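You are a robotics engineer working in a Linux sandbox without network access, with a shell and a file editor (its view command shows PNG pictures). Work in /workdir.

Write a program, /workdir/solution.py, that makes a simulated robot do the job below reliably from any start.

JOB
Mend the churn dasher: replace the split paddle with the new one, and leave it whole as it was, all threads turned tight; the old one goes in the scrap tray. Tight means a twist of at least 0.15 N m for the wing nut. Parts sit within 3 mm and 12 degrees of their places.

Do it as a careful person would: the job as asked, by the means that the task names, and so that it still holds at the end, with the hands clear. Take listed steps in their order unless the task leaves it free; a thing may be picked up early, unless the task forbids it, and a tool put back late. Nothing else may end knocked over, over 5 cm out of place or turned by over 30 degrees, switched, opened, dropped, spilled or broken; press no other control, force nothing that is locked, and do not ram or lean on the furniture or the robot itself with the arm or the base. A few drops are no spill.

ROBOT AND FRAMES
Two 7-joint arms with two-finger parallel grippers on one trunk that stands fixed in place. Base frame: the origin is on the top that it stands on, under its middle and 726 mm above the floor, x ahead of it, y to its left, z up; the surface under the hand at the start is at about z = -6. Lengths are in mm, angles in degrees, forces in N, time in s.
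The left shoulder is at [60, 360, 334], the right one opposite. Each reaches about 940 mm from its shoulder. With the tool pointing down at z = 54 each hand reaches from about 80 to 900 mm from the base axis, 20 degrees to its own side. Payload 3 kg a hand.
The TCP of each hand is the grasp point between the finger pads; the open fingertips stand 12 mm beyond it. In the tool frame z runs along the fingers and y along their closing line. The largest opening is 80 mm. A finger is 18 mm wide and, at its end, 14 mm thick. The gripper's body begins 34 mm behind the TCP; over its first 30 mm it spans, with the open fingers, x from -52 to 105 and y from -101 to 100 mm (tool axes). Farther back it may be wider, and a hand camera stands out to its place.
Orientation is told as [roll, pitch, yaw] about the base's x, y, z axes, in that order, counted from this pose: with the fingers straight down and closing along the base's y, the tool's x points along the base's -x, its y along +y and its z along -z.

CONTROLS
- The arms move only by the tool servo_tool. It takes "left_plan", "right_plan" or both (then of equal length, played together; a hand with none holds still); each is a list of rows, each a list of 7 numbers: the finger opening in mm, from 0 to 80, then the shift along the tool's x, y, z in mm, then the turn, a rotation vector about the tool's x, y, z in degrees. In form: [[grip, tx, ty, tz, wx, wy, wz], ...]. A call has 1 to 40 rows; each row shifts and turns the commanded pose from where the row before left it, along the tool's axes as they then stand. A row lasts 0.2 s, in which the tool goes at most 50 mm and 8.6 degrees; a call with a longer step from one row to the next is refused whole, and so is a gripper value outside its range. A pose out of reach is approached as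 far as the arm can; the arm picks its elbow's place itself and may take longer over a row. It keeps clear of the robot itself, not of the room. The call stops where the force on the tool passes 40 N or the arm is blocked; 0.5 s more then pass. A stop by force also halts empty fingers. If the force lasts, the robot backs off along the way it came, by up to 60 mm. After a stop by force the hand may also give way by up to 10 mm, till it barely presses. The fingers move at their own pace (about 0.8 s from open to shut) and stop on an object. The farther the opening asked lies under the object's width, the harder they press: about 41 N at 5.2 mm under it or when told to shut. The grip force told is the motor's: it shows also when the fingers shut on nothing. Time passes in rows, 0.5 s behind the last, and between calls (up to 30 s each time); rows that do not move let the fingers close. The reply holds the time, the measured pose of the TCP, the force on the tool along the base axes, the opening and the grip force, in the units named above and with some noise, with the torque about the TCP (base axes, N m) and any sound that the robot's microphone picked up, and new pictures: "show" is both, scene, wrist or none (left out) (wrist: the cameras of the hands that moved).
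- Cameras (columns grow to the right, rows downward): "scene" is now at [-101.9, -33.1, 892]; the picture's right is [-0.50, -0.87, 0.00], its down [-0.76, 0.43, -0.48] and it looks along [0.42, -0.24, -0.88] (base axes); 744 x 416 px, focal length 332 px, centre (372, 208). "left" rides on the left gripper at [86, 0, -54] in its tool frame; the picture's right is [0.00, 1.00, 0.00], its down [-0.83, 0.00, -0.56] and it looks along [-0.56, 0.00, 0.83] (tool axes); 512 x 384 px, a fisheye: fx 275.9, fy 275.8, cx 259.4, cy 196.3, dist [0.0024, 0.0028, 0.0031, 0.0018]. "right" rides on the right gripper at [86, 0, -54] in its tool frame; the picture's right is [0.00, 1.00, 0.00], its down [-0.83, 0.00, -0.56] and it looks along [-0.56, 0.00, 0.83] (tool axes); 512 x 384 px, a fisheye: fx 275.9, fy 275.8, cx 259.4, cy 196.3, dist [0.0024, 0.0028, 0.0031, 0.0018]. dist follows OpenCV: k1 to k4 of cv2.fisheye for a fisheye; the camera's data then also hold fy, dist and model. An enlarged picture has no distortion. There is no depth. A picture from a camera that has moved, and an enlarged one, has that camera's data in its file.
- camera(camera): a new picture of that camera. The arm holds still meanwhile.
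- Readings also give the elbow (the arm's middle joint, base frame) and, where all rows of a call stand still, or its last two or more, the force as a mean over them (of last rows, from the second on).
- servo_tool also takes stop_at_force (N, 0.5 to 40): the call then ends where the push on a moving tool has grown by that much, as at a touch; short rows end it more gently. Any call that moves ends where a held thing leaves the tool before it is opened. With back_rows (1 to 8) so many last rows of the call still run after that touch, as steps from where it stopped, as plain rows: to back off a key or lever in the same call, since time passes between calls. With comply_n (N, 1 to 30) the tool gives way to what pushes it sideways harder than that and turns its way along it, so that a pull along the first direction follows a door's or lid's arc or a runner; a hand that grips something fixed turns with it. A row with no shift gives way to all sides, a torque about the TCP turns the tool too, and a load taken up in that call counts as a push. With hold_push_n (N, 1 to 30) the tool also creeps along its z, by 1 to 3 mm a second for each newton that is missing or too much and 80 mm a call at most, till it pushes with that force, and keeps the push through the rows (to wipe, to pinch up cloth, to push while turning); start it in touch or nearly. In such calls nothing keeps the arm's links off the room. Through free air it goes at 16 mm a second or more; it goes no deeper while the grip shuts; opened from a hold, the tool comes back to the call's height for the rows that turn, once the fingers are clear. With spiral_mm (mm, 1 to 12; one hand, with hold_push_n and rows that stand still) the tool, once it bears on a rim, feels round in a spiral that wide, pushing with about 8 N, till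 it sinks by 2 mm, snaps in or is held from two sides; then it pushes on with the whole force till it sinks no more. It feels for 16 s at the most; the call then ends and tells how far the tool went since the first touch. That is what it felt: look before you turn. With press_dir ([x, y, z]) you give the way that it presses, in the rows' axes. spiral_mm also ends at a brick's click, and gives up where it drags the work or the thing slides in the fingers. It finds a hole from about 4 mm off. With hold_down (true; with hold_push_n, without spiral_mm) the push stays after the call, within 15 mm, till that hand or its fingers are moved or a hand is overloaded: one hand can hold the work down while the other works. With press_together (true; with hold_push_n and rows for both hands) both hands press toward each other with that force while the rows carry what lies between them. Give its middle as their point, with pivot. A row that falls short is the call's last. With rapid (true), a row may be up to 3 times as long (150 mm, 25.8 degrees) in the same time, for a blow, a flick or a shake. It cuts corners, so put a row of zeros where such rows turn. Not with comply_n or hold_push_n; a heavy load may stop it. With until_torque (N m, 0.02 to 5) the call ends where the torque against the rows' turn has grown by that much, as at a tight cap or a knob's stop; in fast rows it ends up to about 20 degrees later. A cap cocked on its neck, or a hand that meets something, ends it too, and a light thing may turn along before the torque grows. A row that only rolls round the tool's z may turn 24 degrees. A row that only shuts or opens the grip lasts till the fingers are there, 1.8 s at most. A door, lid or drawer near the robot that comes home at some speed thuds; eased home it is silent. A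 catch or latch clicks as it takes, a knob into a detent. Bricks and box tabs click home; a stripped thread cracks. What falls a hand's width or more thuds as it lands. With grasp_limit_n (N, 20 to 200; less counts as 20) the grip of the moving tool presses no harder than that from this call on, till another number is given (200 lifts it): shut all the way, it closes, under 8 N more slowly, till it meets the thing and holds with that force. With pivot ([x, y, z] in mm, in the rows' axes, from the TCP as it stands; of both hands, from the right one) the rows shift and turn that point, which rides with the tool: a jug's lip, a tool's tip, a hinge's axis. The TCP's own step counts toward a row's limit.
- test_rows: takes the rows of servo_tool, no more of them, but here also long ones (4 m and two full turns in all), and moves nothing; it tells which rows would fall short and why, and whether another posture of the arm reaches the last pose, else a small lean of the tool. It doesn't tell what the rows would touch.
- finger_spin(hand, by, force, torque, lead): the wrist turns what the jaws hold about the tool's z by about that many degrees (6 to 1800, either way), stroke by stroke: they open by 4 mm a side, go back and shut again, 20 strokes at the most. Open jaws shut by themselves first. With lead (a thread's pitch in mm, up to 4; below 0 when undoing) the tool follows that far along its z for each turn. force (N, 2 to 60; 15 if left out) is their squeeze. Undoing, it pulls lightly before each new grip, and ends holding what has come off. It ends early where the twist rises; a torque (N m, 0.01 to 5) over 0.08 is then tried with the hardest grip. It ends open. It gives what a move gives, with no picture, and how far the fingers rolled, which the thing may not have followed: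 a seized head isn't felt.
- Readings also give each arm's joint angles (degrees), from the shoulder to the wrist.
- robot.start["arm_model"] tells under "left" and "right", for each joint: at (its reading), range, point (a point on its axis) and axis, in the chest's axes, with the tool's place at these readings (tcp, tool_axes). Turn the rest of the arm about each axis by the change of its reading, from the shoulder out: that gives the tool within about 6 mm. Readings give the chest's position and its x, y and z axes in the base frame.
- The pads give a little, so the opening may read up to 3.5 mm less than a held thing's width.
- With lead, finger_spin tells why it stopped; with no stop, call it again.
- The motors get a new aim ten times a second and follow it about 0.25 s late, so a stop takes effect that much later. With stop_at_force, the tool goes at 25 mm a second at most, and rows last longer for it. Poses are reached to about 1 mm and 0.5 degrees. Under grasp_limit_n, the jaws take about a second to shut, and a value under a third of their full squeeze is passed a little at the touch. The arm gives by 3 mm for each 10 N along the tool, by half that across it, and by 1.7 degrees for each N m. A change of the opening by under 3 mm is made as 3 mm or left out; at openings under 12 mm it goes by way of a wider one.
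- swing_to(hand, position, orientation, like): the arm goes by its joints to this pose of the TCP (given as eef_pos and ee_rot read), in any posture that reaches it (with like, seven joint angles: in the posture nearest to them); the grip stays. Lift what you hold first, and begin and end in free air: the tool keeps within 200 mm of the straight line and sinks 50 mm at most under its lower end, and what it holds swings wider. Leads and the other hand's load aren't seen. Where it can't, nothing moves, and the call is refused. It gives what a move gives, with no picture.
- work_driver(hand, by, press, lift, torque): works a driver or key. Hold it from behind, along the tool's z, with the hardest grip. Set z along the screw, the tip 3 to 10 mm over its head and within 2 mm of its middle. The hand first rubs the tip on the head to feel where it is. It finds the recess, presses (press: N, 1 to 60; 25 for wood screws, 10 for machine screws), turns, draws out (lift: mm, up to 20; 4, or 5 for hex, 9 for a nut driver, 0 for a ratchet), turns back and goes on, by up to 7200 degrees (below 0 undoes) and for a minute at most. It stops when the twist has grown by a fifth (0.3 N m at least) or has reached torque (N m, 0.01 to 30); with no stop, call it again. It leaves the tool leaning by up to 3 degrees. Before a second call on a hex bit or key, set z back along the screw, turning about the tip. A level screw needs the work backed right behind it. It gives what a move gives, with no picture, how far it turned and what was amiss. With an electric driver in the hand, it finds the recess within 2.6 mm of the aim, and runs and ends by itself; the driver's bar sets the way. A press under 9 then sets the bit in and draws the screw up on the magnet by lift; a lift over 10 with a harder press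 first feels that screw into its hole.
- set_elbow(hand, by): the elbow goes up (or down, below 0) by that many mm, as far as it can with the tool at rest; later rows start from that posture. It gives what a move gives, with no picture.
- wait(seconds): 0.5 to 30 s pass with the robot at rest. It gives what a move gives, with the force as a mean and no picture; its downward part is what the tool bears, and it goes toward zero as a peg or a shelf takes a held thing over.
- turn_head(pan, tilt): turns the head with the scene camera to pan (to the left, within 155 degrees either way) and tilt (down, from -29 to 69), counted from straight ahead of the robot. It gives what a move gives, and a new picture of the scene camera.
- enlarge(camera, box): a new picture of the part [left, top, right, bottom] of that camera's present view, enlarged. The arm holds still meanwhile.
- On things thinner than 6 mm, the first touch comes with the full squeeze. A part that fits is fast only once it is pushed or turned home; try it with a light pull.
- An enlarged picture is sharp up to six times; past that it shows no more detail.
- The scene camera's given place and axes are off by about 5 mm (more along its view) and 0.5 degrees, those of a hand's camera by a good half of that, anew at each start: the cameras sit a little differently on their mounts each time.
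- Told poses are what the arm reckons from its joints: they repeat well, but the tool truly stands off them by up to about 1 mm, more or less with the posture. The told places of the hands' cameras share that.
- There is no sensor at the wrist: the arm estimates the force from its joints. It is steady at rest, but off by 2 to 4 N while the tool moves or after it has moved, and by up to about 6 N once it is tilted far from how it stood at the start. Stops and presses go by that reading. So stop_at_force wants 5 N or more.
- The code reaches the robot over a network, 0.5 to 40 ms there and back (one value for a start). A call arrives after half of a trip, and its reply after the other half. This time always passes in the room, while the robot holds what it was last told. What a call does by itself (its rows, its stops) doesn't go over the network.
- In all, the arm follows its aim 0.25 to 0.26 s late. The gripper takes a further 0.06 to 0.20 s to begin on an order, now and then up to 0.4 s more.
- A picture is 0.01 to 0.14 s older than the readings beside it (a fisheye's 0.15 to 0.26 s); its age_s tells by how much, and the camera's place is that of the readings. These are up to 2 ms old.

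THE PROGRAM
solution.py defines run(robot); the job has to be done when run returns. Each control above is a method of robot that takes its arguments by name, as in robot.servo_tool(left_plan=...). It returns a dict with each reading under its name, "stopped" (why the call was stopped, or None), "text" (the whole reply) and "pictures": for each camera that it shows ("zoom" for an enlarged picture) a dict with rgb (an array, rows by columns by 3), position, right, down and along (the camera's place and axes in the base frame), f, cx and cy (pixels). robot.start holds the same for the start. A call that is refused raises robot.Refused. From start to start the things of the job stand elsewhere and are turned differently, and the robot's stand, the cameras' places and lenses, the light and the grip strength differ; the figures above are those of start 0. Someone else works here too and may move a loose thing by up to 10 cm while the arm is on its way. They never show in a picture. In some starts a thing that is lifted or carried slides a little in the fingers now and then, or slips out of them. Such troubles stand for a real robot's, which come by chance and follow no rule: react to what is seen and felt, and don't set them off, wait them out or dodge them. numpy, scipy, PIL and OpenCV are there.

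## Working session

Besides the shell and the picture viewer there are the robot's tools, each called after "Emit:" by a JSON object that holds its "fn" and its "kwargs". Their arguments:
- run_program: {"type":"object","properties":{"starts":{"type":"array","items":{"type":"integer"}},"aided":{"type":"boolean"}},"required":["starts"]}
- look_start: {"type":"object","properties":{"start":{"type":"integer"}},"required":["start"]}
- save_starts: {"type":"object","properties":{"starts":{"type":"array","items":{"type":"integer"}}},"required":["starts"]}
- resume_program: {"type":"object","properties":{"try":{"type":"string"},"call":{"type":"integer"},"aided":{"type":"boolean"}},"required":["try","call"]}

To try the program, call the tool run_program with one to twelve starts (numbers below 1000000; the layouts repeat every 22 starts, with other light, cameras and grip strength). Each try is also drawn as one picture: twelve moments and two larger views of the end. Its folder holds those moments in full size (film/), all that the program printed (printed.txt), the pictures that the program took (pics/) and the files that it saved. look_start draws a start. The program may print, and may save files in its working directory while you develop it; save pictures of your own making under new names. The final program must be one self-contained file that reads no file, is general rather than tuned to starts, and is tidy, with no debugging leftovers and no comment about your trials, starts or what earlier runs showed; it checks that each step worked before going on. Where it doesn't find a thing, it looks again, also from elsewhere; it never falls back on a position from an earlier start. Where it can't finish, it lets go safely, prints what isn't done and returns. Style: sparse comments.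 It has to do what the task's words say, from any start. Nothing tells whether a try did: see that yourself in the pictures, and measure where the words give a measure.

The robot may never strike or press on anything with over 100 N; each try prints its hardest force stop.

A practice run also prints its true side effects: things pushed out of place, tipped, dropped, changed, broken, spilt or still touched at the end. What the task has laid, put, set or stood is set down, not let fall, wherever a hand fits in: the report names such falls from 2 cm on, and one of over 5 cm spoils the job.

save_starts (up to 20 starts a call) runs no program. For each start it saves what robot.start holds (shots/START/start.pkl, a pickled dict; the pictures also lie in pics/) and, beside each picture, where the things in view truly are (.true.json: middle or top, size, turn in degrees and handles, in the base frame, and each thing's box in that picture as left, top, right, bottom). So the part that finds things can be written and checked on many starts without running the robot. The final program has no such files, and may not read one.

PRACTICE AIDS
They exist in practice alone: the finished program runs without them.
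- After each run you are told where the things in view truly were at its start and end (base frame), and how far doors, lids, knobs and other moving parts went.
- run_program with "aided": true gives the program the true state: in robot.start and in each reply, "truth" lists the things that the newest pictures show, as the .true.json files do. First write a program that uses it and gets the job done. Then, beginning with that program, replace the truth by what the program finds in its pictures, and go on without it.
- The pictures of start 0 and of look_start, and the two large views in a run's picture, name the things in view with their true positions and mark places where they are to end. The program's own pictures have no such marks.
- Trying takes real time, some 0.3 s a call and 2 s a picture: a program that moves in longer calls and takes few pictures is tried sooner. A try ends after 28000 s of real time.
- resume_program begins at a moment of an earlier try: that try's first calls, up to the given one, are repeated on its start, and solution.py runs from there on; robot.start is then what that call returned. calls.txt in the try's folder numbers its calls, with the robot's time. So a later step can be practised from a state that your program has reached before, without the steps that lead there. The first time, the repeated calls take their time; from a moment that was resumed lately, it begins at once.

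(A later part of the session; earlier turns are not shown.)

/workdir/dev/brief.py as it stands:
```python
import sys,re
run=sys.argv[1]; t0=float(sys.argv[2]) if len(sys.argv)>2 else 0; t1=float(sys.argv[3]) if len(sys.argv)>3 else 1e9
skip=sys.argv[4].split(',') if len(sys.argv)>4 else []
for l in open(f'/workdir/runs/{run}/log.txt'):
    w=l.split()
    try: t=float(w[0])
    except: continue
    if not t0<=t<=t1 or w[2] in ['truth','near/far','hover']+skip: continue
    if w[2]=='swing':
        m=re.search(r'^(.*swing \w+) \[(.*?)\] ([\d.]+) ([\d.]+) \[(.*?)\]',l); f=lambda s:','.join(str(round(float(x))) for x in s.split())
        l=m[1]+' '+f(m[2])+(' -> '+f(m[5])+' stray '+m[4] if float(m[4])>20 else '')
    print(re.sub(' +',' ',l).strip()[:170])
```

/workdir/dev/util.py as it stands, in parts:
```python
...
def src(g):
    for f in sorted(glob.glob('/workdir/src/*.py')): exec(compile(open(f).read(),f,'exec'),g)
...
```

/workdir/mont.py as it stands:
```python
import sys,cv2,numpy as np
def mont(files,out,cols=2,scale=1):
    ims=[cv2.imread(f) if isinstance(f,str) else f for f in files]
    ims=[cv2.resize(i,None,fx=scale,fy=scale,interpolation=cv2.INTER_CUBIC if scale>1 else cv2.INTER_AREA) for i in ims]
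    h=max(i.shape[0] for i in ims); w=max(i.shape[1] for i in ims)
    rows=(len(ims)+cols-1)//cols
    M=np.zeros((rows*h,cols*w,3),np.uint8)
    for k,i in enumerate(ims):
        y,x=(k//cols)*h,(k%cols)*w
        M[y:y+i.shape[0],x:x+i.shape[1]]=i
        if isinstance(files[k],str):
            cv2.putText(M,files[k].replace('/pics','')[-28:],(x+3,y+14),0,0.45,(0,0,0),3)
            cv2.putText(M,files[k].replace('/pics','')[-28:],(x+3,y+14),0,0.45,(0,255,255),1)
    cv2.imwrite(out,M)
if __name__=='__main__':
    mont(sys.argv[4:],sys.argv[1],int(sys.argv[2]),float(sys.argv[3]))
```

```bash
cd /workdir; python3 dev/brief.py 073_start1027 225 400 | cut -c1-120 | head -70; cd dev; python3 - <<'EOF'
from util import *
src(globals())
fs=sorted(glob.glob('../runs/073_start1027/pics/*t.png'))[2:8]
print(fs)
ims=[cv2.imread(f) for f in fs]
cv2.imwrite('/tmp/a.png',np.vstack([np.hstack(ims[:3]),np.hstack(ims[3:6])]))
EOF
```

```text
225.0 #119 held brass collar 0.8 [ 0.76 -0.24 -0.4 ] [-0. -2.2 0. ]
230.7 #122 lowered True [ 0.44 0.17 -0.21] [-0.6 -1. 1. ]
236.3 #126 sight brass collar 0.61 [-0.4 0.3 0.31] 0.0
236.3 #126 plan upper paddle 7.24 left [ 0. 0. 29.] -1.0 [ 320.14 -285.47 -4.01]
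239.6 #127 swing left 6,12,53,138,-3,78,5
241.4 #128 swing left -12,25,91,136,-28,68,-13
242.4 #129 swing left -14,33,98,138,-41,55,-17
244.7 #132 shaft 0.59 [123.51 -79.46 -4.01] -38.21 2
244.7 #132 tip 0.73 [-0.12 0.13 0.02]
246.7 #135 shaft 0.66 [123.65 -79.44 -3.99] -38.32 2
246.7 #135 tip 0.65 [-0.18 0.07 0.06]
254.4 #139 gripped 20.0 [0.14 0.17 0.23]
259.2 #141 swing left -8,39,89,129,-42,55,-22
260.2 #142 STOP swing_to stopped (left hand): the held thing left the tool; the commanded pose is now the measured one
260.2 #142 SOUND heard: thud
260.2 #142 SETBACK the upper paddle slipped out of the fingers
262.8 #146 spot upper paddle left [ 141.8 -185.17 5.97] [0. 1. 0.] 0.28
265.5 #148 spot upper paddle left [-547.39 -73.19 5.97] [0. 1. 0.] 0.24
268.3 #150 spot upper paddle left [ 273.69 -948.57 5.97] [0. 1. 0.] 0.15
272.5 #151 swing left 2,38,73,117,-44,59,-84
275.0 #155 spot upper paddle left [ 156.25 -156.28 5.97] [0. 1. 0.] 0.16
277.8 #157 spot upper paddle left [-473.22 -176.29 -3.93] [0. 0. 1.] 0.26
280.9 #158 swing left 13,11,36,83,-21,84,-42
283.4 #159 swing left 24,-15,0,50,0,110,0
284.4 #161 spot upper paddle scene [ 159.42 -162.72 5.97] [0. 1. 0.] 0.38
288.8 #163 spot upper paddle scene [ 158.38 -164.25 5.97] [0. 1. 0.] 0.4
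288.8 #164 spot upper paddle scene [-594.07 613.31 42.07] [-1. 0. 0.] 0.25
295.8 #166 spot upper paddle scene [ 161.52 -162.99 5.97] [0. 1. 0.] 0.38
295.8 #167 spot upper paddle scene [ -567.35 -1117.6 5.97] [0. 1. 0.] 0.21
295.8 #168 spot upper paddle scene [ -682.89 -1016.86 42.07] [-1. 0. 0.] 0.4
295.8 #169 spot upper paddle scene [-1076.1 -706.52 42.07] [-1. 0. 0.] 0.43
307.4 #171 spot upper paddle scene [-1300.24 310.76 42.07] [-1. 0. 0.] 0.35
314.1 #173 spot upper paddle scene [ 162.04 -166.05 5.97] [0. 1. 0.] 0.43
314.1 #174 spot upper paddle scene [-596.16 604.21 42.07] [-1. 0. 0.] 0.25
314.1 #175 spot upper paddle scene [-1313.42 242.96 42.07] [-1. 0. 0.] 0.39
314.1 #176 spot upper paddle scene [ -492.8 -1195.18 -3.93] [0. 0. 1.] 0.17
314.1 #177 spot upper paddle scene [ -719.62 -1013.53 42.07] [-1. 0. 0.] 0.39
326.4 #178 swing left 37,4,8,76,-2,93,4
328.6 #179 swing left 51,23,15,101,-4,77,8
331.1 #183 spot upper paddle left [ 151.32 -154.19 5.97] [0. 1. 0.] 0.28
333.7 #185 spot upper paddle left [-147. -79.4 5.97] [0. 1. 0.] 0.16
337.3 #186 swing left 49,3,17,128,1,69,6
339.8 #190 spot upper paddle left [ 147.27 -172.63 5.97] [0. 1. 0.] 0.33
342.4 #192 spot upper paddle left [ 51.17 -187.74 42.07] [-1. 0. 0.] 0.17
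345.8 #193 swing left 59,-3,21,135,8,67,14
348.3 #197 spot upper paddle left [ 286.65 -174.59 -3.93] [0. 0. 1.] 0.24
353.7 #198 swing left 50,10,29,127,-7,45,-96
356.2 #202 spot upper paddle left [ 144.94 -160.92 5.97] [0. 1. 0.] 0.34
358.8 #204 spot upper paddle left [-548.69 -132.2 5.97] [0. 1. 0.] 0.2
361.2 #206 spot upper paddle left [-265.02 -23.21 42.07] [-1. 0. 0.] 0.31
364.6 #207 swing left 50,21,28,112,-12,50,-66
367.1 #211 spot upper paddle left [ 143.43 -162.25 5.97] [0. 1. 0.] 0.32
369.9 #213 spot upper paddle left [-566.31 -56.6 -3.93] [0. 0. 1.] 0.22
372.7 #215 spot upper paddle left [ 78.03 -799.85 5.97] [0. 1. 0.] 0.17
375.4 #217 spot upper paddle left [ 198.7 -820.73 5.97] [0. 1. 0.] 0.19
378.4 #218 swing left 48,26,19,102,-10,53,-78
380.9 #222 spot upper paddle left [ 158.22 -156.31 5.97] [0. 1. 0.] 0.16
383.4 #224 spot upper paddle left [-454.43 -84.44 -3.93] [0. 0. 1.] 0.23
386.1 #226 spot upper paddle left [ 227.71 -872.35 5.97] [0. 1. 0.] 0.16
388.8 #228 spot upper paddle left [ 461.75 -573.75 5.97] [0. 1. 0.] 0.09
392.8 #229 swing left 39,32,12,92,-30,47,-112
397.4 #232 swing left 31,8,7,71,-16,78,-56
399.5 #233 swing left 24,-15,0,50,0,110,0
['../runs/073_start1027/pics/170_left.png', '../runs/073_start1027/pics/180_left.png', '../runs/073_start1027/pics/208_left.png', '../runs/073_start1027/pics/216_left.png', '../runs/073_start1027/pics/223_left.png', '../runs/073_start1027/pics/229_left.png']
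```

View /tmp/a.png

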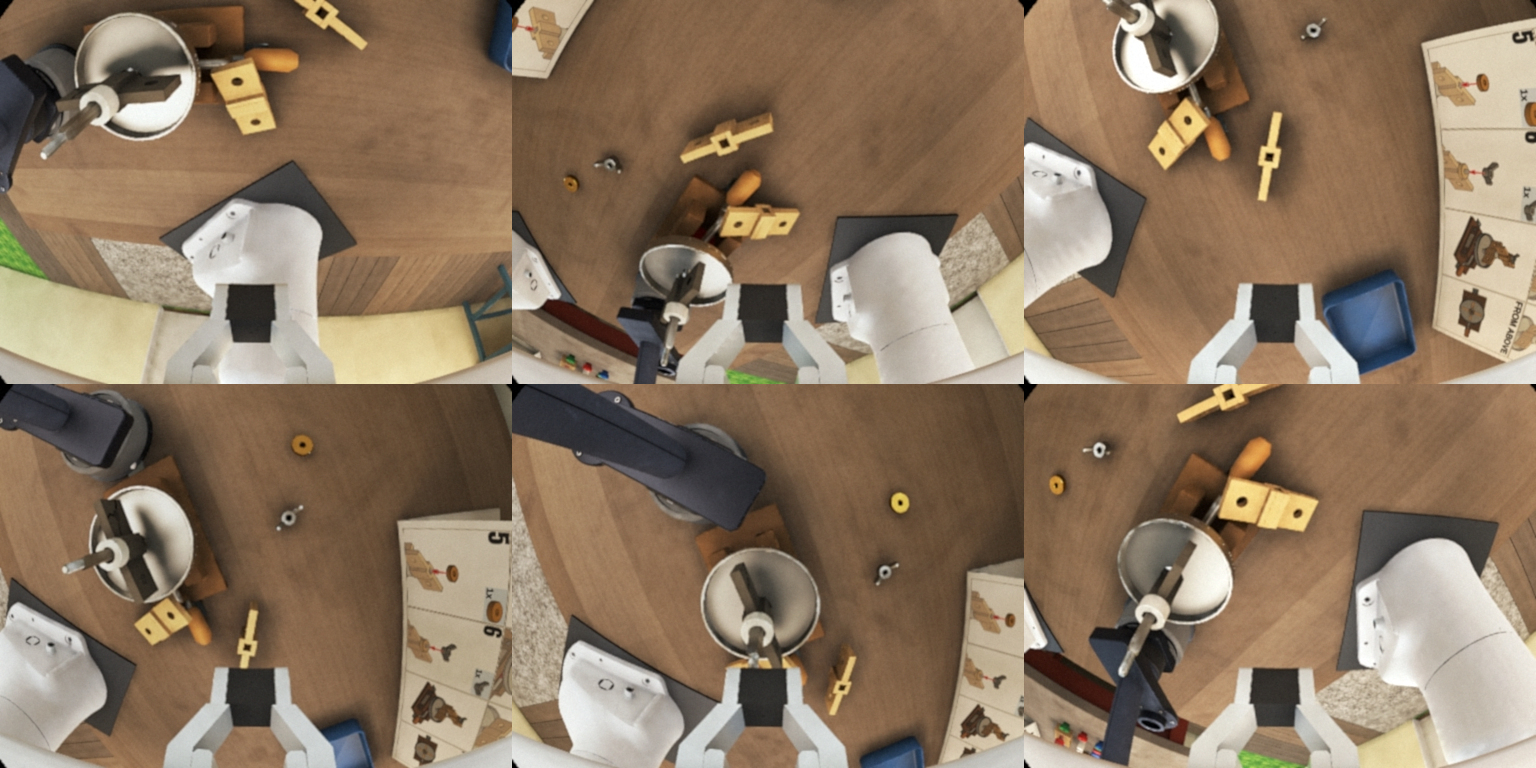

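```bash
cd /workdir && wc -l src/*.py && cat src/70_bench.py
```

```text
   82 src/00_head.py
  116 src/10_kin.py
   26 src/15_solid.py
   46 src/20_cam.py
  130 src/25_fit.py
   85 src/30_shapes.py
  114 src/35_spot.py
   93 src/40_things.py
  146 src/50_arm.py
  162 src/60_room.py
  295 src/70_bench.py
  121 src/80_plan.py
  429 src/90_job.py
 1845 total


class Bench:
    """What is known of the table and the things on it, and the looks that keep it up to date."""

    def __init__(self, robot):
        self.robot, self.head = robot, Camera(robot, "scene")
        self.arms = [Arm(robot, "left"), Arm(robot, "right")]
        self.stand, self.tray = Thing("dasher", stand_shape()), Thing("scrap tray", tray_shape())
        self.old = paddle("split paddle", Overview.dark, frame(80 * Z))
        self.new = paddle("new paddle", Overview.wood, frame(80 * Z))
        self.nut = wing_nut(frame(173.5 * Z))
        self.upper = paddle("upper paddle", Overview.wood, frame(129.6 * Z, turn(Z, 90)))
        self.upper.sweeps = [DRAG]
        above = [ring("spacer", Overview.white, 6.1, 14, frame(115.7 * Z)), self.upper,
                 ring("brass collar", Overview.brass, 3.3, 8, frame(165.5 * Z)), self.nut]
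        self.stack, self.whole = [self.old, *above], [self.new, *above]
        self.things = [self.stand, self.tray, self.old, *self.whole]
        self.leaflets, self.walls, self.workplace, self.spots = [], [], [], np.zeros((0, 3))
        self.table, self.located = 0.0, False

    def solids(self, *but):
        boards = [solid for T in self.leaflets for solid in placed(T, LEAFLET)]
        return boards + [solid for thing in self.things if thing not in but for solid in thing.solids()]

    def outskirts(self):
        """Away from the job's things, the hands keep high over whatever else may stand there."""
        sides = [turn(Z, yaw) for yaw in range(0, 360, 45)] if self.workplace else []
        return [block((max(self.workplace @ R @ X) + 330, 3000), (-3000, 3000), (-900, 360), frame(R=R)) for R in sides]

    def space(self, arm, *but, resting=True):
        other = self.arms[arm is self.arms[0]]
        centres, radii, _ = other.kin.balls(other.rest if resting else other.q, finger_balls(other.width))
        feet = [apply(part.pose, part.shape.points)[:, 2].min() for part in but if part and part.pose is not None]
        top = block((-3000, 3000), (-3000, 3000), (-900, max(min([self.table, *feet]), self.table - 4)))
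        return Space(arm, [*self.solids(*but), *self.walls, top], self.outskirts(), (centres[0], radii))

    def overview(self, view, *but, near=(150, 0)):
        solids, balls = ROBOT_SOLIDS + self.solids(*but), []
        for arm in self.arms:
            centres, radii, _ = arm.kin.balls(arm.q)
            solids += arm.blockers()
            balls += zip(centres[0], radii)
        return Overview(view, self.table, solids, balls, near)

    def face(self, pan):
        self.head.lens = View(self.robot.turn_head(pan=float(pan), tilt=69)["pictures"]["scene"])
        return self.head.lens

    def tip(self):
        return apply(self.stand.pose, TIP * Z)

    def on_shaft(self, pose):
        return norm(pose[:2, 3] - self.stand.pose[:2, 3]) < 6

    def over_tray(self, point):
        return self.tray.pose is not None and (abs(apply(inverse(self.tray.pose), point)[:2]) < (76, 51)).all()

    def scrapped(self):
        return self.old.pose is not None and self.over_tray(self.old.centre())

    def way_in(self, part, pose, grip):
        """Tool poses from free air down to the grip. At the shaft it starts to one side, to see the tip."""
        T = pose @ grip
        if not self.on_shaft(pose):
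            return [shifted(T, rise * Z) for rise in (70, 30, 0)]
        rise = self.tip()[2] + 16 - pose[2, 3]
        aside = (20 * T[:3, 1] - 20 * np.cross(Z, T[:3, 1]) + 6 * Z) * (part is not self.nut)
        return [shifted(T, rise * Z + aside)] + [shifted(T, share * rise * Z) for share in (1, 0.5, 0)]

    def dasher(self):
        shape = Shape().join(self.stand.shape)
        for part in self.stack:
            shape.join(part.shape, part.seat if part.pose is None else inverse(self.stand.pose) @ part.pose)
        return shape

    def put_dasher(self, T):
        for part in self.stack:
            part.pose = T @ (part.seat if part.pose is None else inverse(self.stand.pose) @ part.pose)
        self.stand.pose, self.table = T, T[2, 3]

    def survey(self):
        """Finds the dasher, the tray, the obstacles and the bare table with the head camera."""
        views, trays, boards = {}, [], []
        for pan in (90, -90, 0, 150, -150):
            views[pan] = self.face(pan)
            seen = self.overview(views[pan])
            trays.append(seen.tray())
            boards.append(seen.leaflet())
            if 0 in views and min(max(score for _, score in found) for found in (trays, boards)) > 0.65:
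                break
        T, score = max(trays, key=lambda found: found[1])
        self.tray.pose = T if score > 0.45 else None
        for T, score in sorted(boards, key=lambda found: -found[1]):
            if score > 0.5 and all(norm(T[:3, 3] - other[:3, 3]) > 350 for other in self.leaflets):
                self.leaflets.append(T)
        log("survey", *[s for _, s in trays + boards])
        votes = [self.overview(view).wall_votes() for view in views.values()]
        self.walls = wall_solids(*map(np.concatenate, zip(*votes)))
        if not any(self.spot_dasher(self.overview(self.face(pan)), least) for least in (0.6, 0.4) for pan in PANS):
            raise Trouble("the dasher is nowhere to be seen")
        any(self.spot(self.new, self.head, self.face(pan), self.stand.pose[:3, 3]) for pan in PANS)
        self.workplace = [thing.centre() for thing in self.things if thing.pose is not None]
        self.find_spots(self.overview(views[0]))
        if self.new.pose is not None:
            self.keep_clear(self.new.centre(), 150, 1.5)
        self.choose_rests()

    def spot_dasher(self, seen, least):
        """Looks closely at each patch of light wood until one is the dasher's upper paddle."""
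        for pixel in seen.specks(seen.wood(), 100)[:8]:
            T = frame(seen.view.on_level(pixel, self.table + 158) - 158 * Z)
            close = self.head.zoom(apply(T, [0 * Z, TIP * Z]), 85)
            for _ in range(2):
                starts = [T @ frame(R=turn(Z, yaw)) for yaw in range(0, 180, 30)]
                T, score = best_fit(close, self.dasher(), starts, freedom([25 * X, 25 * Y], [18 * Z]), ROBOT_SOLIDS)
            log("dasher", T[:3, 3], score)
            if score > least and norm(T[:3, 3]) < 900:
                marks = [lattice(side * np.arange(95, 135, 5), (-9, 0, 9), 35) for side in (1, -1)]
                colours = seen.view.sample(seen.view.pixels(apply(T, marks)))
                crank_side = np.argmax((colours[..., 0] - colours[..., 1]).max(1))
                self.put_dasher(T @ frame(R=turn(Z, 180 * crank_side)))
                return True
        return False

    def spot_tray(self, seen):
        T, score = seen.tray()
        log("spot tray", score, T is not None and T[:3, 3])
        if score > 0.6:
            self.tray.pose = T
            self.workplace.append(self.tray.centre())
        return score > 0.6

    def spot(self, thing, camera, view, near):
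        """Searches a whole picture for a loose thing, and takes its pose from a closer look."""
        seen = self.overview(view, self.tray, thing, near=near[:2])
        thing.pose, best = None, max(thing.good_fit, GOOD_FIT)
        if thing is self.tray:
            return self.spot_tray(seen)
        blockers = ROBOT_SOLIDS + self.solids() + [solid for arm in self.arms for solid in arm.blockers()]
        for pixel in seen.specks(thing.tint(seen), thing.size)[:5]:
            point = view.on_level(pixel, self.table + 0.5 * thing.height) * (1, 1, 0) + self.table * Z
            point[2] += 4 * self.over_tray(point)
            close = camera.zoom([point + thing.middle], thing.size / 2 + 30)
            starts = [thing.resting(point, turn(Z, yaw) @ R) for R in (np.eye(3), *thing.fallen)
                      for yaw in range(0, 360 if thing is self.nut else 180, 30)]
            reach = 5 + thing.size / 5
            T, score = best_fit(close, thing.shape, starts, freedom([reach * X, reach * Y], [18 * Z]), blockers)
            shown, whole = (len(thing.shape.seen(close, T, hiding)[0]) for hiding in (blockers, ()))
            score *= min(1, 1.3 * shown / (whole + 1))
            log("spot", thing.name, camera.name, T[:3, 3], T[2, :3], score)
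            if score > best:
                thing.pose, best = T, score
            if best > 0.6:
                break
        return thing.pose is not None

    def find_spots(self, seen):
        """Lists bare places to put parts down, priced by how far they lie outside what surely is table."""
        corners = [(0, 0)] + [apply(T, half * (x, y, 0))[:2] for T, half, _ in self.solids()
                              if T[2, 3] < 30 and norm(T[:3, 3] - self.stand.pose[:3, 3]) < 750
                              for x in (1, -1) for y in (1, -1)]
        hull = cv2.convexHull(np.float32(corners))
        grid = np.dstack(np.meshgrid(np.arange(-300, 800, 3.0), np.arange(-800, 800, 3.0), self.table))
        pixels = seen.view.pixels(grid)
        bare = seen.view.sample(pixels, np.float32(seen.bare())) * seen.view.inside(pixels)
        clean = ndimage.uniform_filter(bare, 27) > 0.985
        spots = [(x, y, -cv2.pointPolygonTest(hull, (x, y), True)) for x, y, _ in grid[::9, ::9][clean[::9, ::9]]]
        self.spots = np.reshape([(x, y, max(out, 0) / 40) for x, y, out in spots if out < 110], (-1, 3))

    def parking(self, part, R=np.eye(3)):
        """Poses in which the part could stand on the table, each with its price."""
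        points = self.spots * (1, 1, 0) + (self.table + 15) * Z
        loose = distance(points, self.solids(part, self.stand, *self.stack))
        fixed = distance(points, [*ROBOT_SOLIDS, *self.stand.solids(), *self.walls])
        drawbacks = [self.spots[:, 2], (100 - loose) / 35, (90 - fixed) / 30, (120 - points[:, 0]) / 30]
        prices = norm(points - self.stand.pose[:3, 3]) / 250 + np.maximum(drawbacks, 0).sum(0)
        roomy = np.minimum(loose, fixed) > part.size / 2 + 25
        return [(prices[i], part.resting(points[i] - 15 * Z, self.stand.pose[:3, :3] @ turn(Z, yaw) @ R))
                for i in np.argsort(prices) if roomy[i] for yaw in range(0, 360, 45)]

    def keep_clear(self, point, radius, price=3):
        self.spots[norm(self.spots[:, :2] - point[:2]) < radius, 2] += price

    def shun(self, arm):
        """Steers later plans away from the posture and the place at which the arm has had a setback."""
        arm.shunned.append(arm.goal)
        self.keep_clear(arm.kin.frames(arm.goal)[-1][0, :3, 3], 50)

    def in_tray(self, part):
        """Poses in which the part could stand or lie in the tray, each with its price."""
        return [(abs(x) / 20 + abs(skew) / 35, self.tray.pose @ part.resting(x * X + 4 * Z, turn(Z, end + skew) @ R))
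                for R in (np.eye(3), turn(X, 90), turn(X, -90)) for x in (0, 18, -18)
                for end in (0, 180) for skew in (0, 35, -35)]

    def choose_rests(self, shrug=0):
        """Has each arm rest with its shoulder turned out of the way of the dasher, and by shrug further."""
        for arm in self.arms:
            toward = (self.stand.pose[:3, 3] - arm.kin.shoulder)[:2]
            facing = arm.kin.sign[0] * heading(toward)
            postures = np.array([REST] + [(facing, -back, 0, back + 40, 0, 100, 0) for back in (50, 30, 10)], float)
            postures[1:, 0] += shrug * (norm(toward) < 250)
            centres, radii, links = arm.kin.balls(postures)
            gaps = (norm(centres[..., :2] - self.stand.pose[:2, 3]) - radii)[:, links <= 1].min(1)
            worth = np.minimum(gaps, 135) - np.arange(4) - 999 * (self.space(arm).room(postures, 6) < 10)
            arm.rest = postures[worth.argmax()]

    def locate(self, arm, spread):
        """Takes the dasher's place and heading from a hand camera that sees all of it; spread widens the search."""
        T = self.stand.pose
        for offsets, reach in ((range(-spread, spread + 1, 40), 20), ([0], 6)):
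            view = arm.zoom(apply(T, [70 * Z, TIP * Z]), 65 + offsets[-1])
            starts = [shifted(T, by) for by in lattice(offsets, offsets, 0)]
            T, score = best_fit(view, self.dasher(), starts, reach * freedom([X, Y, Z], [Z / 2]), arm.blockers())
            log("locate", score, T[:3, 3], heading(T[:3, 0]))
        self.located = score > 0.5
        if self.located:
            self.put_dasher(T)
        return self.located

    def sight_shaft(self, arm):
        """Trims the dasher's place to where this arm, as it stands, sees the tip. Returns the picture."""
        view = arm.zoom([self.tip()], 32)
        ray = unit(view.eye - self.tip())
        slides = [X, Y, Z] if ray[2] < 0.9 and len(self.stack) > 3 else [X, Y]
        T, score = fit(view, self.dasher(), self.stand.pose, 3 * freedom(slides, [Z]), arm.blockers())
        log("shaft", score, T[:3, 3], heading(T[:3, 0]), len(slides))
        if score < 0.24:
            self.located = False
            raise Setback("the dasher is not where it was")
        T = frame(T[:3, 3], self.stand.pose[:3, :3])
        across = unit(np.cross(ray, view.T[:3, :2].T))
        closer, score = fit(view, tip_shape(), T, freedom(1.5 * across), arm.blockers() + self.solids(self.stand))
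        log("tip", score, closer[:3, 3] - T[:3, 3])
        self.put_dasher(closer if score > GOOD_FIT and self.nut not in self.stack else T)
        return view

    def sight(self, arm, thing, reach):
        """Corrects a thing's pose from a close look by this arm's camera; false if it is not there."""
        view = arm.zoom(apply(thing.pose, thing.shape.points), reach + 6)
        turns = [] if thing.round and abs(thing.pose[2, 2]) > 0.9 else [min(reach, 12) * Z]
        for tilts in ([], [12 * X, 12 * Y]):
            ways = freedom([reach * X, reach * Y, min(reach, 5) * Z], turns + tilts)
            T, score = fit(view, thing.shape, thing.pose, ways, arm.blockers() + self.solids(thing))
            if score > 0.6 or thing.pose[2, 2] > 0.9 or thing.round:
                break
        log("sight", thing.name, score, T[:3, 3] - thing.pose[:3, 3], wrap(heading(T[:3, 0]) - heading(thing.pose[:3, 0])))
        thing.lose(thing.pose)
        if score > thing.good_fit:
            thing.pose = T
        return thing.pose is not None

    def inspect(self, arm):
        """Measures how the part lies in the fingers."""
        axes, part, expected = arm.T[:3, :3].T, arm.load, arm.T @ arm.held
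        view = arm.zoom(apply(expected, part.shape.points), 14)
        ways = freedom(axes * [[8], [1.5], [8]], [15 * axes[1]] + [35 * expected[:3, 2]] * (part is self.nut))
        near, far = (fit(view, part.shape, expected, share * ways, placed(arm.T, hand_solids(arm.width)))
                     for share in (0.25, 1))
        T, score = far if far[1] > near[1] + 0.12 else near
        log("near/far", near[1], far[1])
        log("held", part.name, score, (inverse(expected) @ T)[:3, 3], rotvec((inverse(expected) @ T)[:3, :3]))
        if score >= GOOD_FIT:
            arm.held = inverse(arm.T) @ T
        return score >= GOOD_FIT

    def sight_nut(self, arm):
        """Measures how the wing nut stands on the thread; false if it is not there."""
        view = self.sight_shaft(arm)
        starts = [self.stand.pose @ shifted(self.nut.seat, 3 * Z) @ spin for spin in self.nut.turns[:6]]
        T, score = best_fit(view, self.nut.shape, starts, freedom([0.3 * X, 0.3 * Y, 5 * Z], [18 * Z]), arm.blockers())
        log("nut", score, T[:3, 3] - self.stand.pose[:3, 3], heading(T[:3, 0]))
        self.nut.lose(T)
        if score >= GOOD_FIT:
            self.nut.pose = T
        return score >= GOOD_FIT

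    def sight_seated(self, arm, part):
        """Looks for the part on its seat, and trims the dasher's height by it; false if it is not there."""
        part.pose = self.stand.pose @ part.seat
        if self.sight(arm, part, 3):
            self.put_dasher(shifted(self.stand.pose, 0.7 * self.rise(part) * Z))
        return part.pose is not None

    def rise(self, part):
        """How far a part on the shaft stands above its seat."""
        return (part.pose - self.stand.pose @ part.seat)[2, 3]

    def realign(self, shift):
        """Passes a correction of the dasher's place on to the other things that the head camera found."""
        for thing in (self.tray, self.new):
            if thing.pose is not None:
                thing.pose = shifted(thing.pose, shift)
        self.leaflets = [shifted(T, shift) for T in self.leaflets]
        self.spots += shift * (1, 1, 0)
```

```bash
cd /workdir && cat src/40_things.py src/25_fit.py
```

```text
class Thing:
    """Something on the table. pose is None while it is in a hand, or lost since it was at the point last."""

    def __init__(self, name, shape):
        self.name, self.shape, self.pose, self.last, self.round = name, shape, None, 350 * X, False
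        self.size, _, self.height = np.ptp(shape.points, axis=0)
        self.middle, self.good_fit = self.height / 2 * Z, 0.5 if self.size > 60 else 0.28

    def centre(self):
        return apply(self.pose, self.middle)

    def solids(self):
        return [] if self.pose is None else placed(self.pose, self.shape.solids)

    def lose(self, T):
        self.pose, self.last = None, T[:3, 3]


class Part(Thing):
    """seat is its pose on the dasher, where it may be turned by any of turns; fallen are the ways it can lie."""

    def __init__(self, name, shape, tint, seat, turns, grasps, fallen):
        super().__init__(name, shape)
        self.tint, self.seat, self.grasps, self.fallen = tint, seat, grasps, fallen
        self.turns = [frame(R=turn(Z, yaw)) for yaw in turns]
        self.flips, self.sweeps = [np.eye(4), frame(2 * self.middle, turn(Y, 180))], ()

    def resting(self, point, R):
        """Its pose with the axes R, its middle over the point and its lowest edge at the point's level."""
        return frame(point - (*(R @ self.middle)[:2], (self.shape.points @ R[2]).min()), R)

    def pinches(self):
        """Rough grasps from all sides of the part as it lies, good enough to shift it."""
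        points, found = apply(self.pose, self.shape.points), []
        axis = self.pose[:3, 0 if abs(self.pose[2, 0]) < 0.7 else 2]
        for yaw, lean, x in product(range(0, 360, 15), (0, 25, 48), (0, 33, -33) if self.size > 60 else [0]):
            centre = apply(self.pose, self.middle + x * X)
            centre[2] = max(points[:, 2].max() - 10, points[:, 2].min() + 15)
            T = frame(centre, aim(heading(axis) + yaw, lean))
            local = apply(inverse(T), points)
            across = local[abs(local[:, 0]) < 13, 1]
            if len(across) and np.ptp(across) < 60 and local[:, 2].min() > -32:
                T = inverse(self.pose) @ T @ frame((across.min() + across.max()) / 2 * Y)
                found.append(Grasp(T, T, np.ptp(across), np.ptp(across) + 14, abs(wrap(yaw, 90)) / 10, False))
        return found


# T is the tool's pose in the part's frame once it holds it, and take the pose in which it closes on it.
# Only a neat grasp serves at the shaft.
Grasp = namedtuple("Grasp", "T take width opening cost neat")


def grasps(yaws, lean, back, height, width, cost, neat=True):
    poses = [frame(turn(Z, yaw) @ (-back, 0, height), aim(yaw, lean)) for yaw in yaws]
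    return [Grasp(T, T, width, width + 24, cost, neat) for T in poses]


def paddle(name, tint, seat):
    ends = (0, 180)
    hub = grasps(ends, 0, 0, 29, 20, 0) + grasps(ends, 40, 0, 27, 20, 0) + grasps(ends, 0, 0, 39, 20, 2)
    wing = grasps(ends, 25, 27, 28, 8, 0.5) + grasps(ends, 45, 29, 28, 8, 0.5) + grasps(ends, 0, 30, 28, 8, 1.5)
    corner = [grasp for place in ((0, 40, 39), (25, 41, 37), (50, 42, 32), (68, 43, 29))
              for grasp in grasps(ends, *place, 8, 3)] + grasps(ends, 0, 38, 42, 8, 4.5)
    tipping = [grasp._replace(take=frame(3 * Z, turn(X, roll)) @ grasp.T, opening=52, cost=grasp.cost + 5)
               for grasp in hub[:2] + wing[:2] for roll in (20, -20)]
    shoulder = grasps((90, -90), 60, 18, 28, 20, 3, False)
    return Part(name, paddle_shape(), tint, seat, ends, hub + wing + corner + tipping + shoulder,
                [turn(X, 90), turn(Y, 90)])


def ring(name, tint, bore, height, seat):
    yaws = range(0, 360, 30)
    part = Part(name, ring_shape(11.95, bore, height), tint, seat, yaws,
                grasps(yaws, 45, 0, 15, 24, 0) + grasps(yaws, 0, 0, 14, 24, 1.5) + grasps([0], 65, 5, 10, 24, 3),
                [turn(Y, 90)])
    part.round = True
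    return part


def wing_nut(seat):
    skew = (25, -25, 155, 205)
    boss = grasps((0, 180), 0, 0, 14, 16, 0) + grasps(skew, 0, 0, 14, 16, 1.5)
    nut = Part("wing nut", nut_shape(), Overview.steel, seat, range(0, 360, 30),
               [grasp._replace(opening=50) for grasp in boss],
               [turn(X, 90) @ turn(Z, roll) for roll in (-20, 0, 20)] + [turn(X, 135)])
    nut.flips, nut.sweeps = [np.eye(4)], (30, 60, 92, 45, 0, -30, -60, -92)
    for R in nut.fallen:
        lying = nut.resting(0 * Z, R)
        T = inverse(lying) @ frame(apply(lying, 14 * Z) * (1, 1, 0) + 14.5 * Z, aim(heading(R[:, 2]), -20))
        nut.grasps.append(Grasp(T, T, 38, 56, 3, False))
    return nut
class Shape:
    """The edges that a thing shows in a picture, and the solids that fill it."""

    def __init__(self, solids=(), spacing=1.5):
        self.solids, self.spacing = list(solids), spacing
        self.points, self.tangents, self.barrels = np.zeros((0, 3)), np.zeros((0, 3)), []

    def add(self, points, tangents):
        self.points = np.vstack([self.points, points])
        self.tangents = np.vstack([self.tangents, np.broadcast_to(tangents, points.shape)])
        return self

    def path(self, *corners):
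        for a, b in zip(np.array(corners[:-1], float), np.array(corners[1:], float)):
            count = max(1, int(norm(b - a) / self.spacing))
            self.add(a + np.outer((np.arange(count) + 1) / (count + 1), b - a), unit(b - a))
        return self

    def circle(self, radius, z, T=np.eye(4)):
        a = np.linspace(0, 2 * np.pi, max(20, int(2 * np.pi * radius / self.spacing)), endpoint=False)
        ring = np.c_[np.cos(a), np.sin(a), 0 * a]
        return self.add(apply(T, radius * ring + z * Z), np.cross(Z, ring) @ T[:3, :3].T)

    def barrel(self, radius, low, high):
        self.barrels.append((np.eye(4), radius, low, high))
        return self

    def join(self, other, T=np.eye(4)):
        self.solids += placed(T, other.solids)
        self.barrels += [(T @ own, *rest) for own, *rest in other.barrels]
        return self.add(apply(T, other.points), other.tangents @ T[:3, :3].T)

    def seen(self, view, T, blockers=()):
        """The unhidden edge points and their tangents, in the shape's own frame."""
        eye = apply(inverse(T), view.eye)
        outline = Shape(spacing=self.spacing).add(self.points, self.tangents)
        for own, radius, low, high in self.barrels:
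            toward = apply(inverse(own), eye) * (1, 1, 0)
            if norm(toward) > 1.5 * radius:
                for side in (1, -1):
                    rim = turn(Z, side * np.degrees(np.arccos(radius / norm(toward)))) @ unit(toward) * radius
                    outline.path(*apply(own, [rim + low * Z, rim + high * Z]))
        rays = unit(eye - outline.points)
        keep = view.inside(view.pixels(apply(T, outline.points)), 4) & (norm(np.cross(rays, outline.tangents)) > 0.3)
        points, tangents = outline.points[keep], outline.tangents[keep]
        probes = points[:, None] + rays[keep, None] * np.geomspace(0.8, 120, 28)[:, None]
        free = distance(probes, self.solids + placed(inverse(T), blockers)).min(1, initial=1) > -0.05
        return points[free], tangents[free]


def edge_profiles(view, pixels, normals, reach, step):
    """Along each normal: the offsets tried, how clear an edge lies at each, and its exact offset."""
    offsets = np.arange(-np.ceil(reach / step) - 2, np.ceil(reach / step) + 3) * step
    blur = max(0.8, step)
    image = cv2.GaussianBlur(view.rgb, (0, 0), blur)
    line = pixels[:, None] + offsets[:, None] * normals[:, None]
    along = 2 * blur * normals[:, None, ::-1] * (1, -1)
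    before, middle, after = (view.sample(line + k * along, image) for k in (-1, 0, 1))
    rise = norm(np.gradient(before + middle + after, axis=1)) * blur / (3 * step)
    skew = norm(after - before) / 4
    left, right = np.roll(rise, 1, 1), np.roll(rise, -1, 1)
    peak = (rise > left) & (rise >= right) & (rise > 1.8 * skew)
    peak[:, [0, -1]] = False
    exact = offsets + step * peak * (right - left) / (2 * np.maximum(2 * rise - left - right, 1e-6))
    return offsets, peak * rise**2 / (rise**2 + 6.0**2), exact


def moved(T, pivot, twist):
    R = turn(twist[3:], 1)
    return frame(pivot + twist[:3] - R @ pivot, R) @ T


def freedom(slides=(), turns=()):
    """The ways in which a fit may move a shape: each vector as long as the search, in mm or degrees."""
    return np.array([np.r_[v, 0, 0, 0] for v in slides] + [np.r_[0, 0, 0, w] for w in turns], float)


def fit(view, shape, T, ways, blockers=(), rough=False):
    """Lays the shape's edges on the picture's. Returns the pose and the share of edges that match."""
    rng = np.random.default_rng(0)

    def measure():
        world = apply(T, points)
        pivot, pixels = world.mean(0), view.pixels(world)
        normals = unit(view.pixels(apply(T, points + 0.1 * tangents)) - pixels)[:, ::-1] * (1, -1)
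        flow = [view.pixels(apply(moved(T, pivot, way / 100), points)) - pixels for way in ways]
        return pivot, pixels, normals, 100 * (np.array(flow) * normals).sum(-1).T

    wander = np.inf
    for _ in range(2 if rough else 4):
        points, tangents = shape.seen(view, T, blockers)
        if len(points) < 16:
            return T, 0.0
        pivot, pixels, normals, J = measure()
        _, effect, modes = np.linalg.svd(J / np.sqrt(len(J)), full_matrices=False)
        extent = np.minimum(1 if wander == np.inf else 0.7, wander / np.maximum(effect, 1e-6))
        modes = modes * extent[:, None]
        gain = J @ modes.T
        width = max(1.0, (effect * extent).max() / 7)
        offsets, clear, _ = edge_profiles(view, pixels, normals, norm(gain).max() * 1.5 + 2 * width, width / 2)
        table = ndimage.grey_dilation(clear, structure=-(np.arange(-3, 4)[None] / 4) ** 2)
        table[:, [0, -1]] = 0
        trials = rng.uniform(-1, 1, (400 * len(ways), len(ways)))
        for spread in (0.2, 0.1, 0.05, 0.02):
            bins = np.clip(np.rint((trials @ gain.T - offsets[0]) / (width / 2)), 0, len(offsets) - 1).astype(int)
            worth = table[np.arange(len(J)), bins].mean(1) - 0.005 * (trials**2).sum(1)
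            best = trials[np.argsort(-worth)[:20]]
            trials = np.vstack([best, np.repeat(best, 20, 0) + rng.normal(0, spread, (400, len(ways)))])
        T = moved(T, pivot, best[0] @ modes @ ways)
        wander = 2.5 * width
        if width == 1.0:
            break
    points, tangents = shape.seen(view, T, blockers)
    if len(points) < 16:
        return T, 0.0
    for width in (2.5, 2.0, 1.5, 1.5):
        pivot, pixels, normals, J = measure()
        _, clear, exact = edge_profiles(view, pixels, normals, 3 * width, 0.5)
        trust = clear * np.exp(-0.5 * (exact / width) ** 2)
        weight, miss = trust.max(1), exact[np.arange(len(J)), trust.argmax(1)]
        change = np.linalg.solve((J.T * weight) @ J + np.eye(len(ways)), J.T @ (weight * miss))
        T = moved(T, pivot, change @ ways)
    return T, float(weight.mean())




def best_fit(view, shape, starts, ways, blockers=()):
    rough = sorted((fit(view, shape, T, ways, blockers, True) for T in starts), key=lambda found: -found[1])
    return max((fit(view, shape, T, ways * 0.6, blockers) for T, _ in rough[:3]), key=lambda found: found[1])
```

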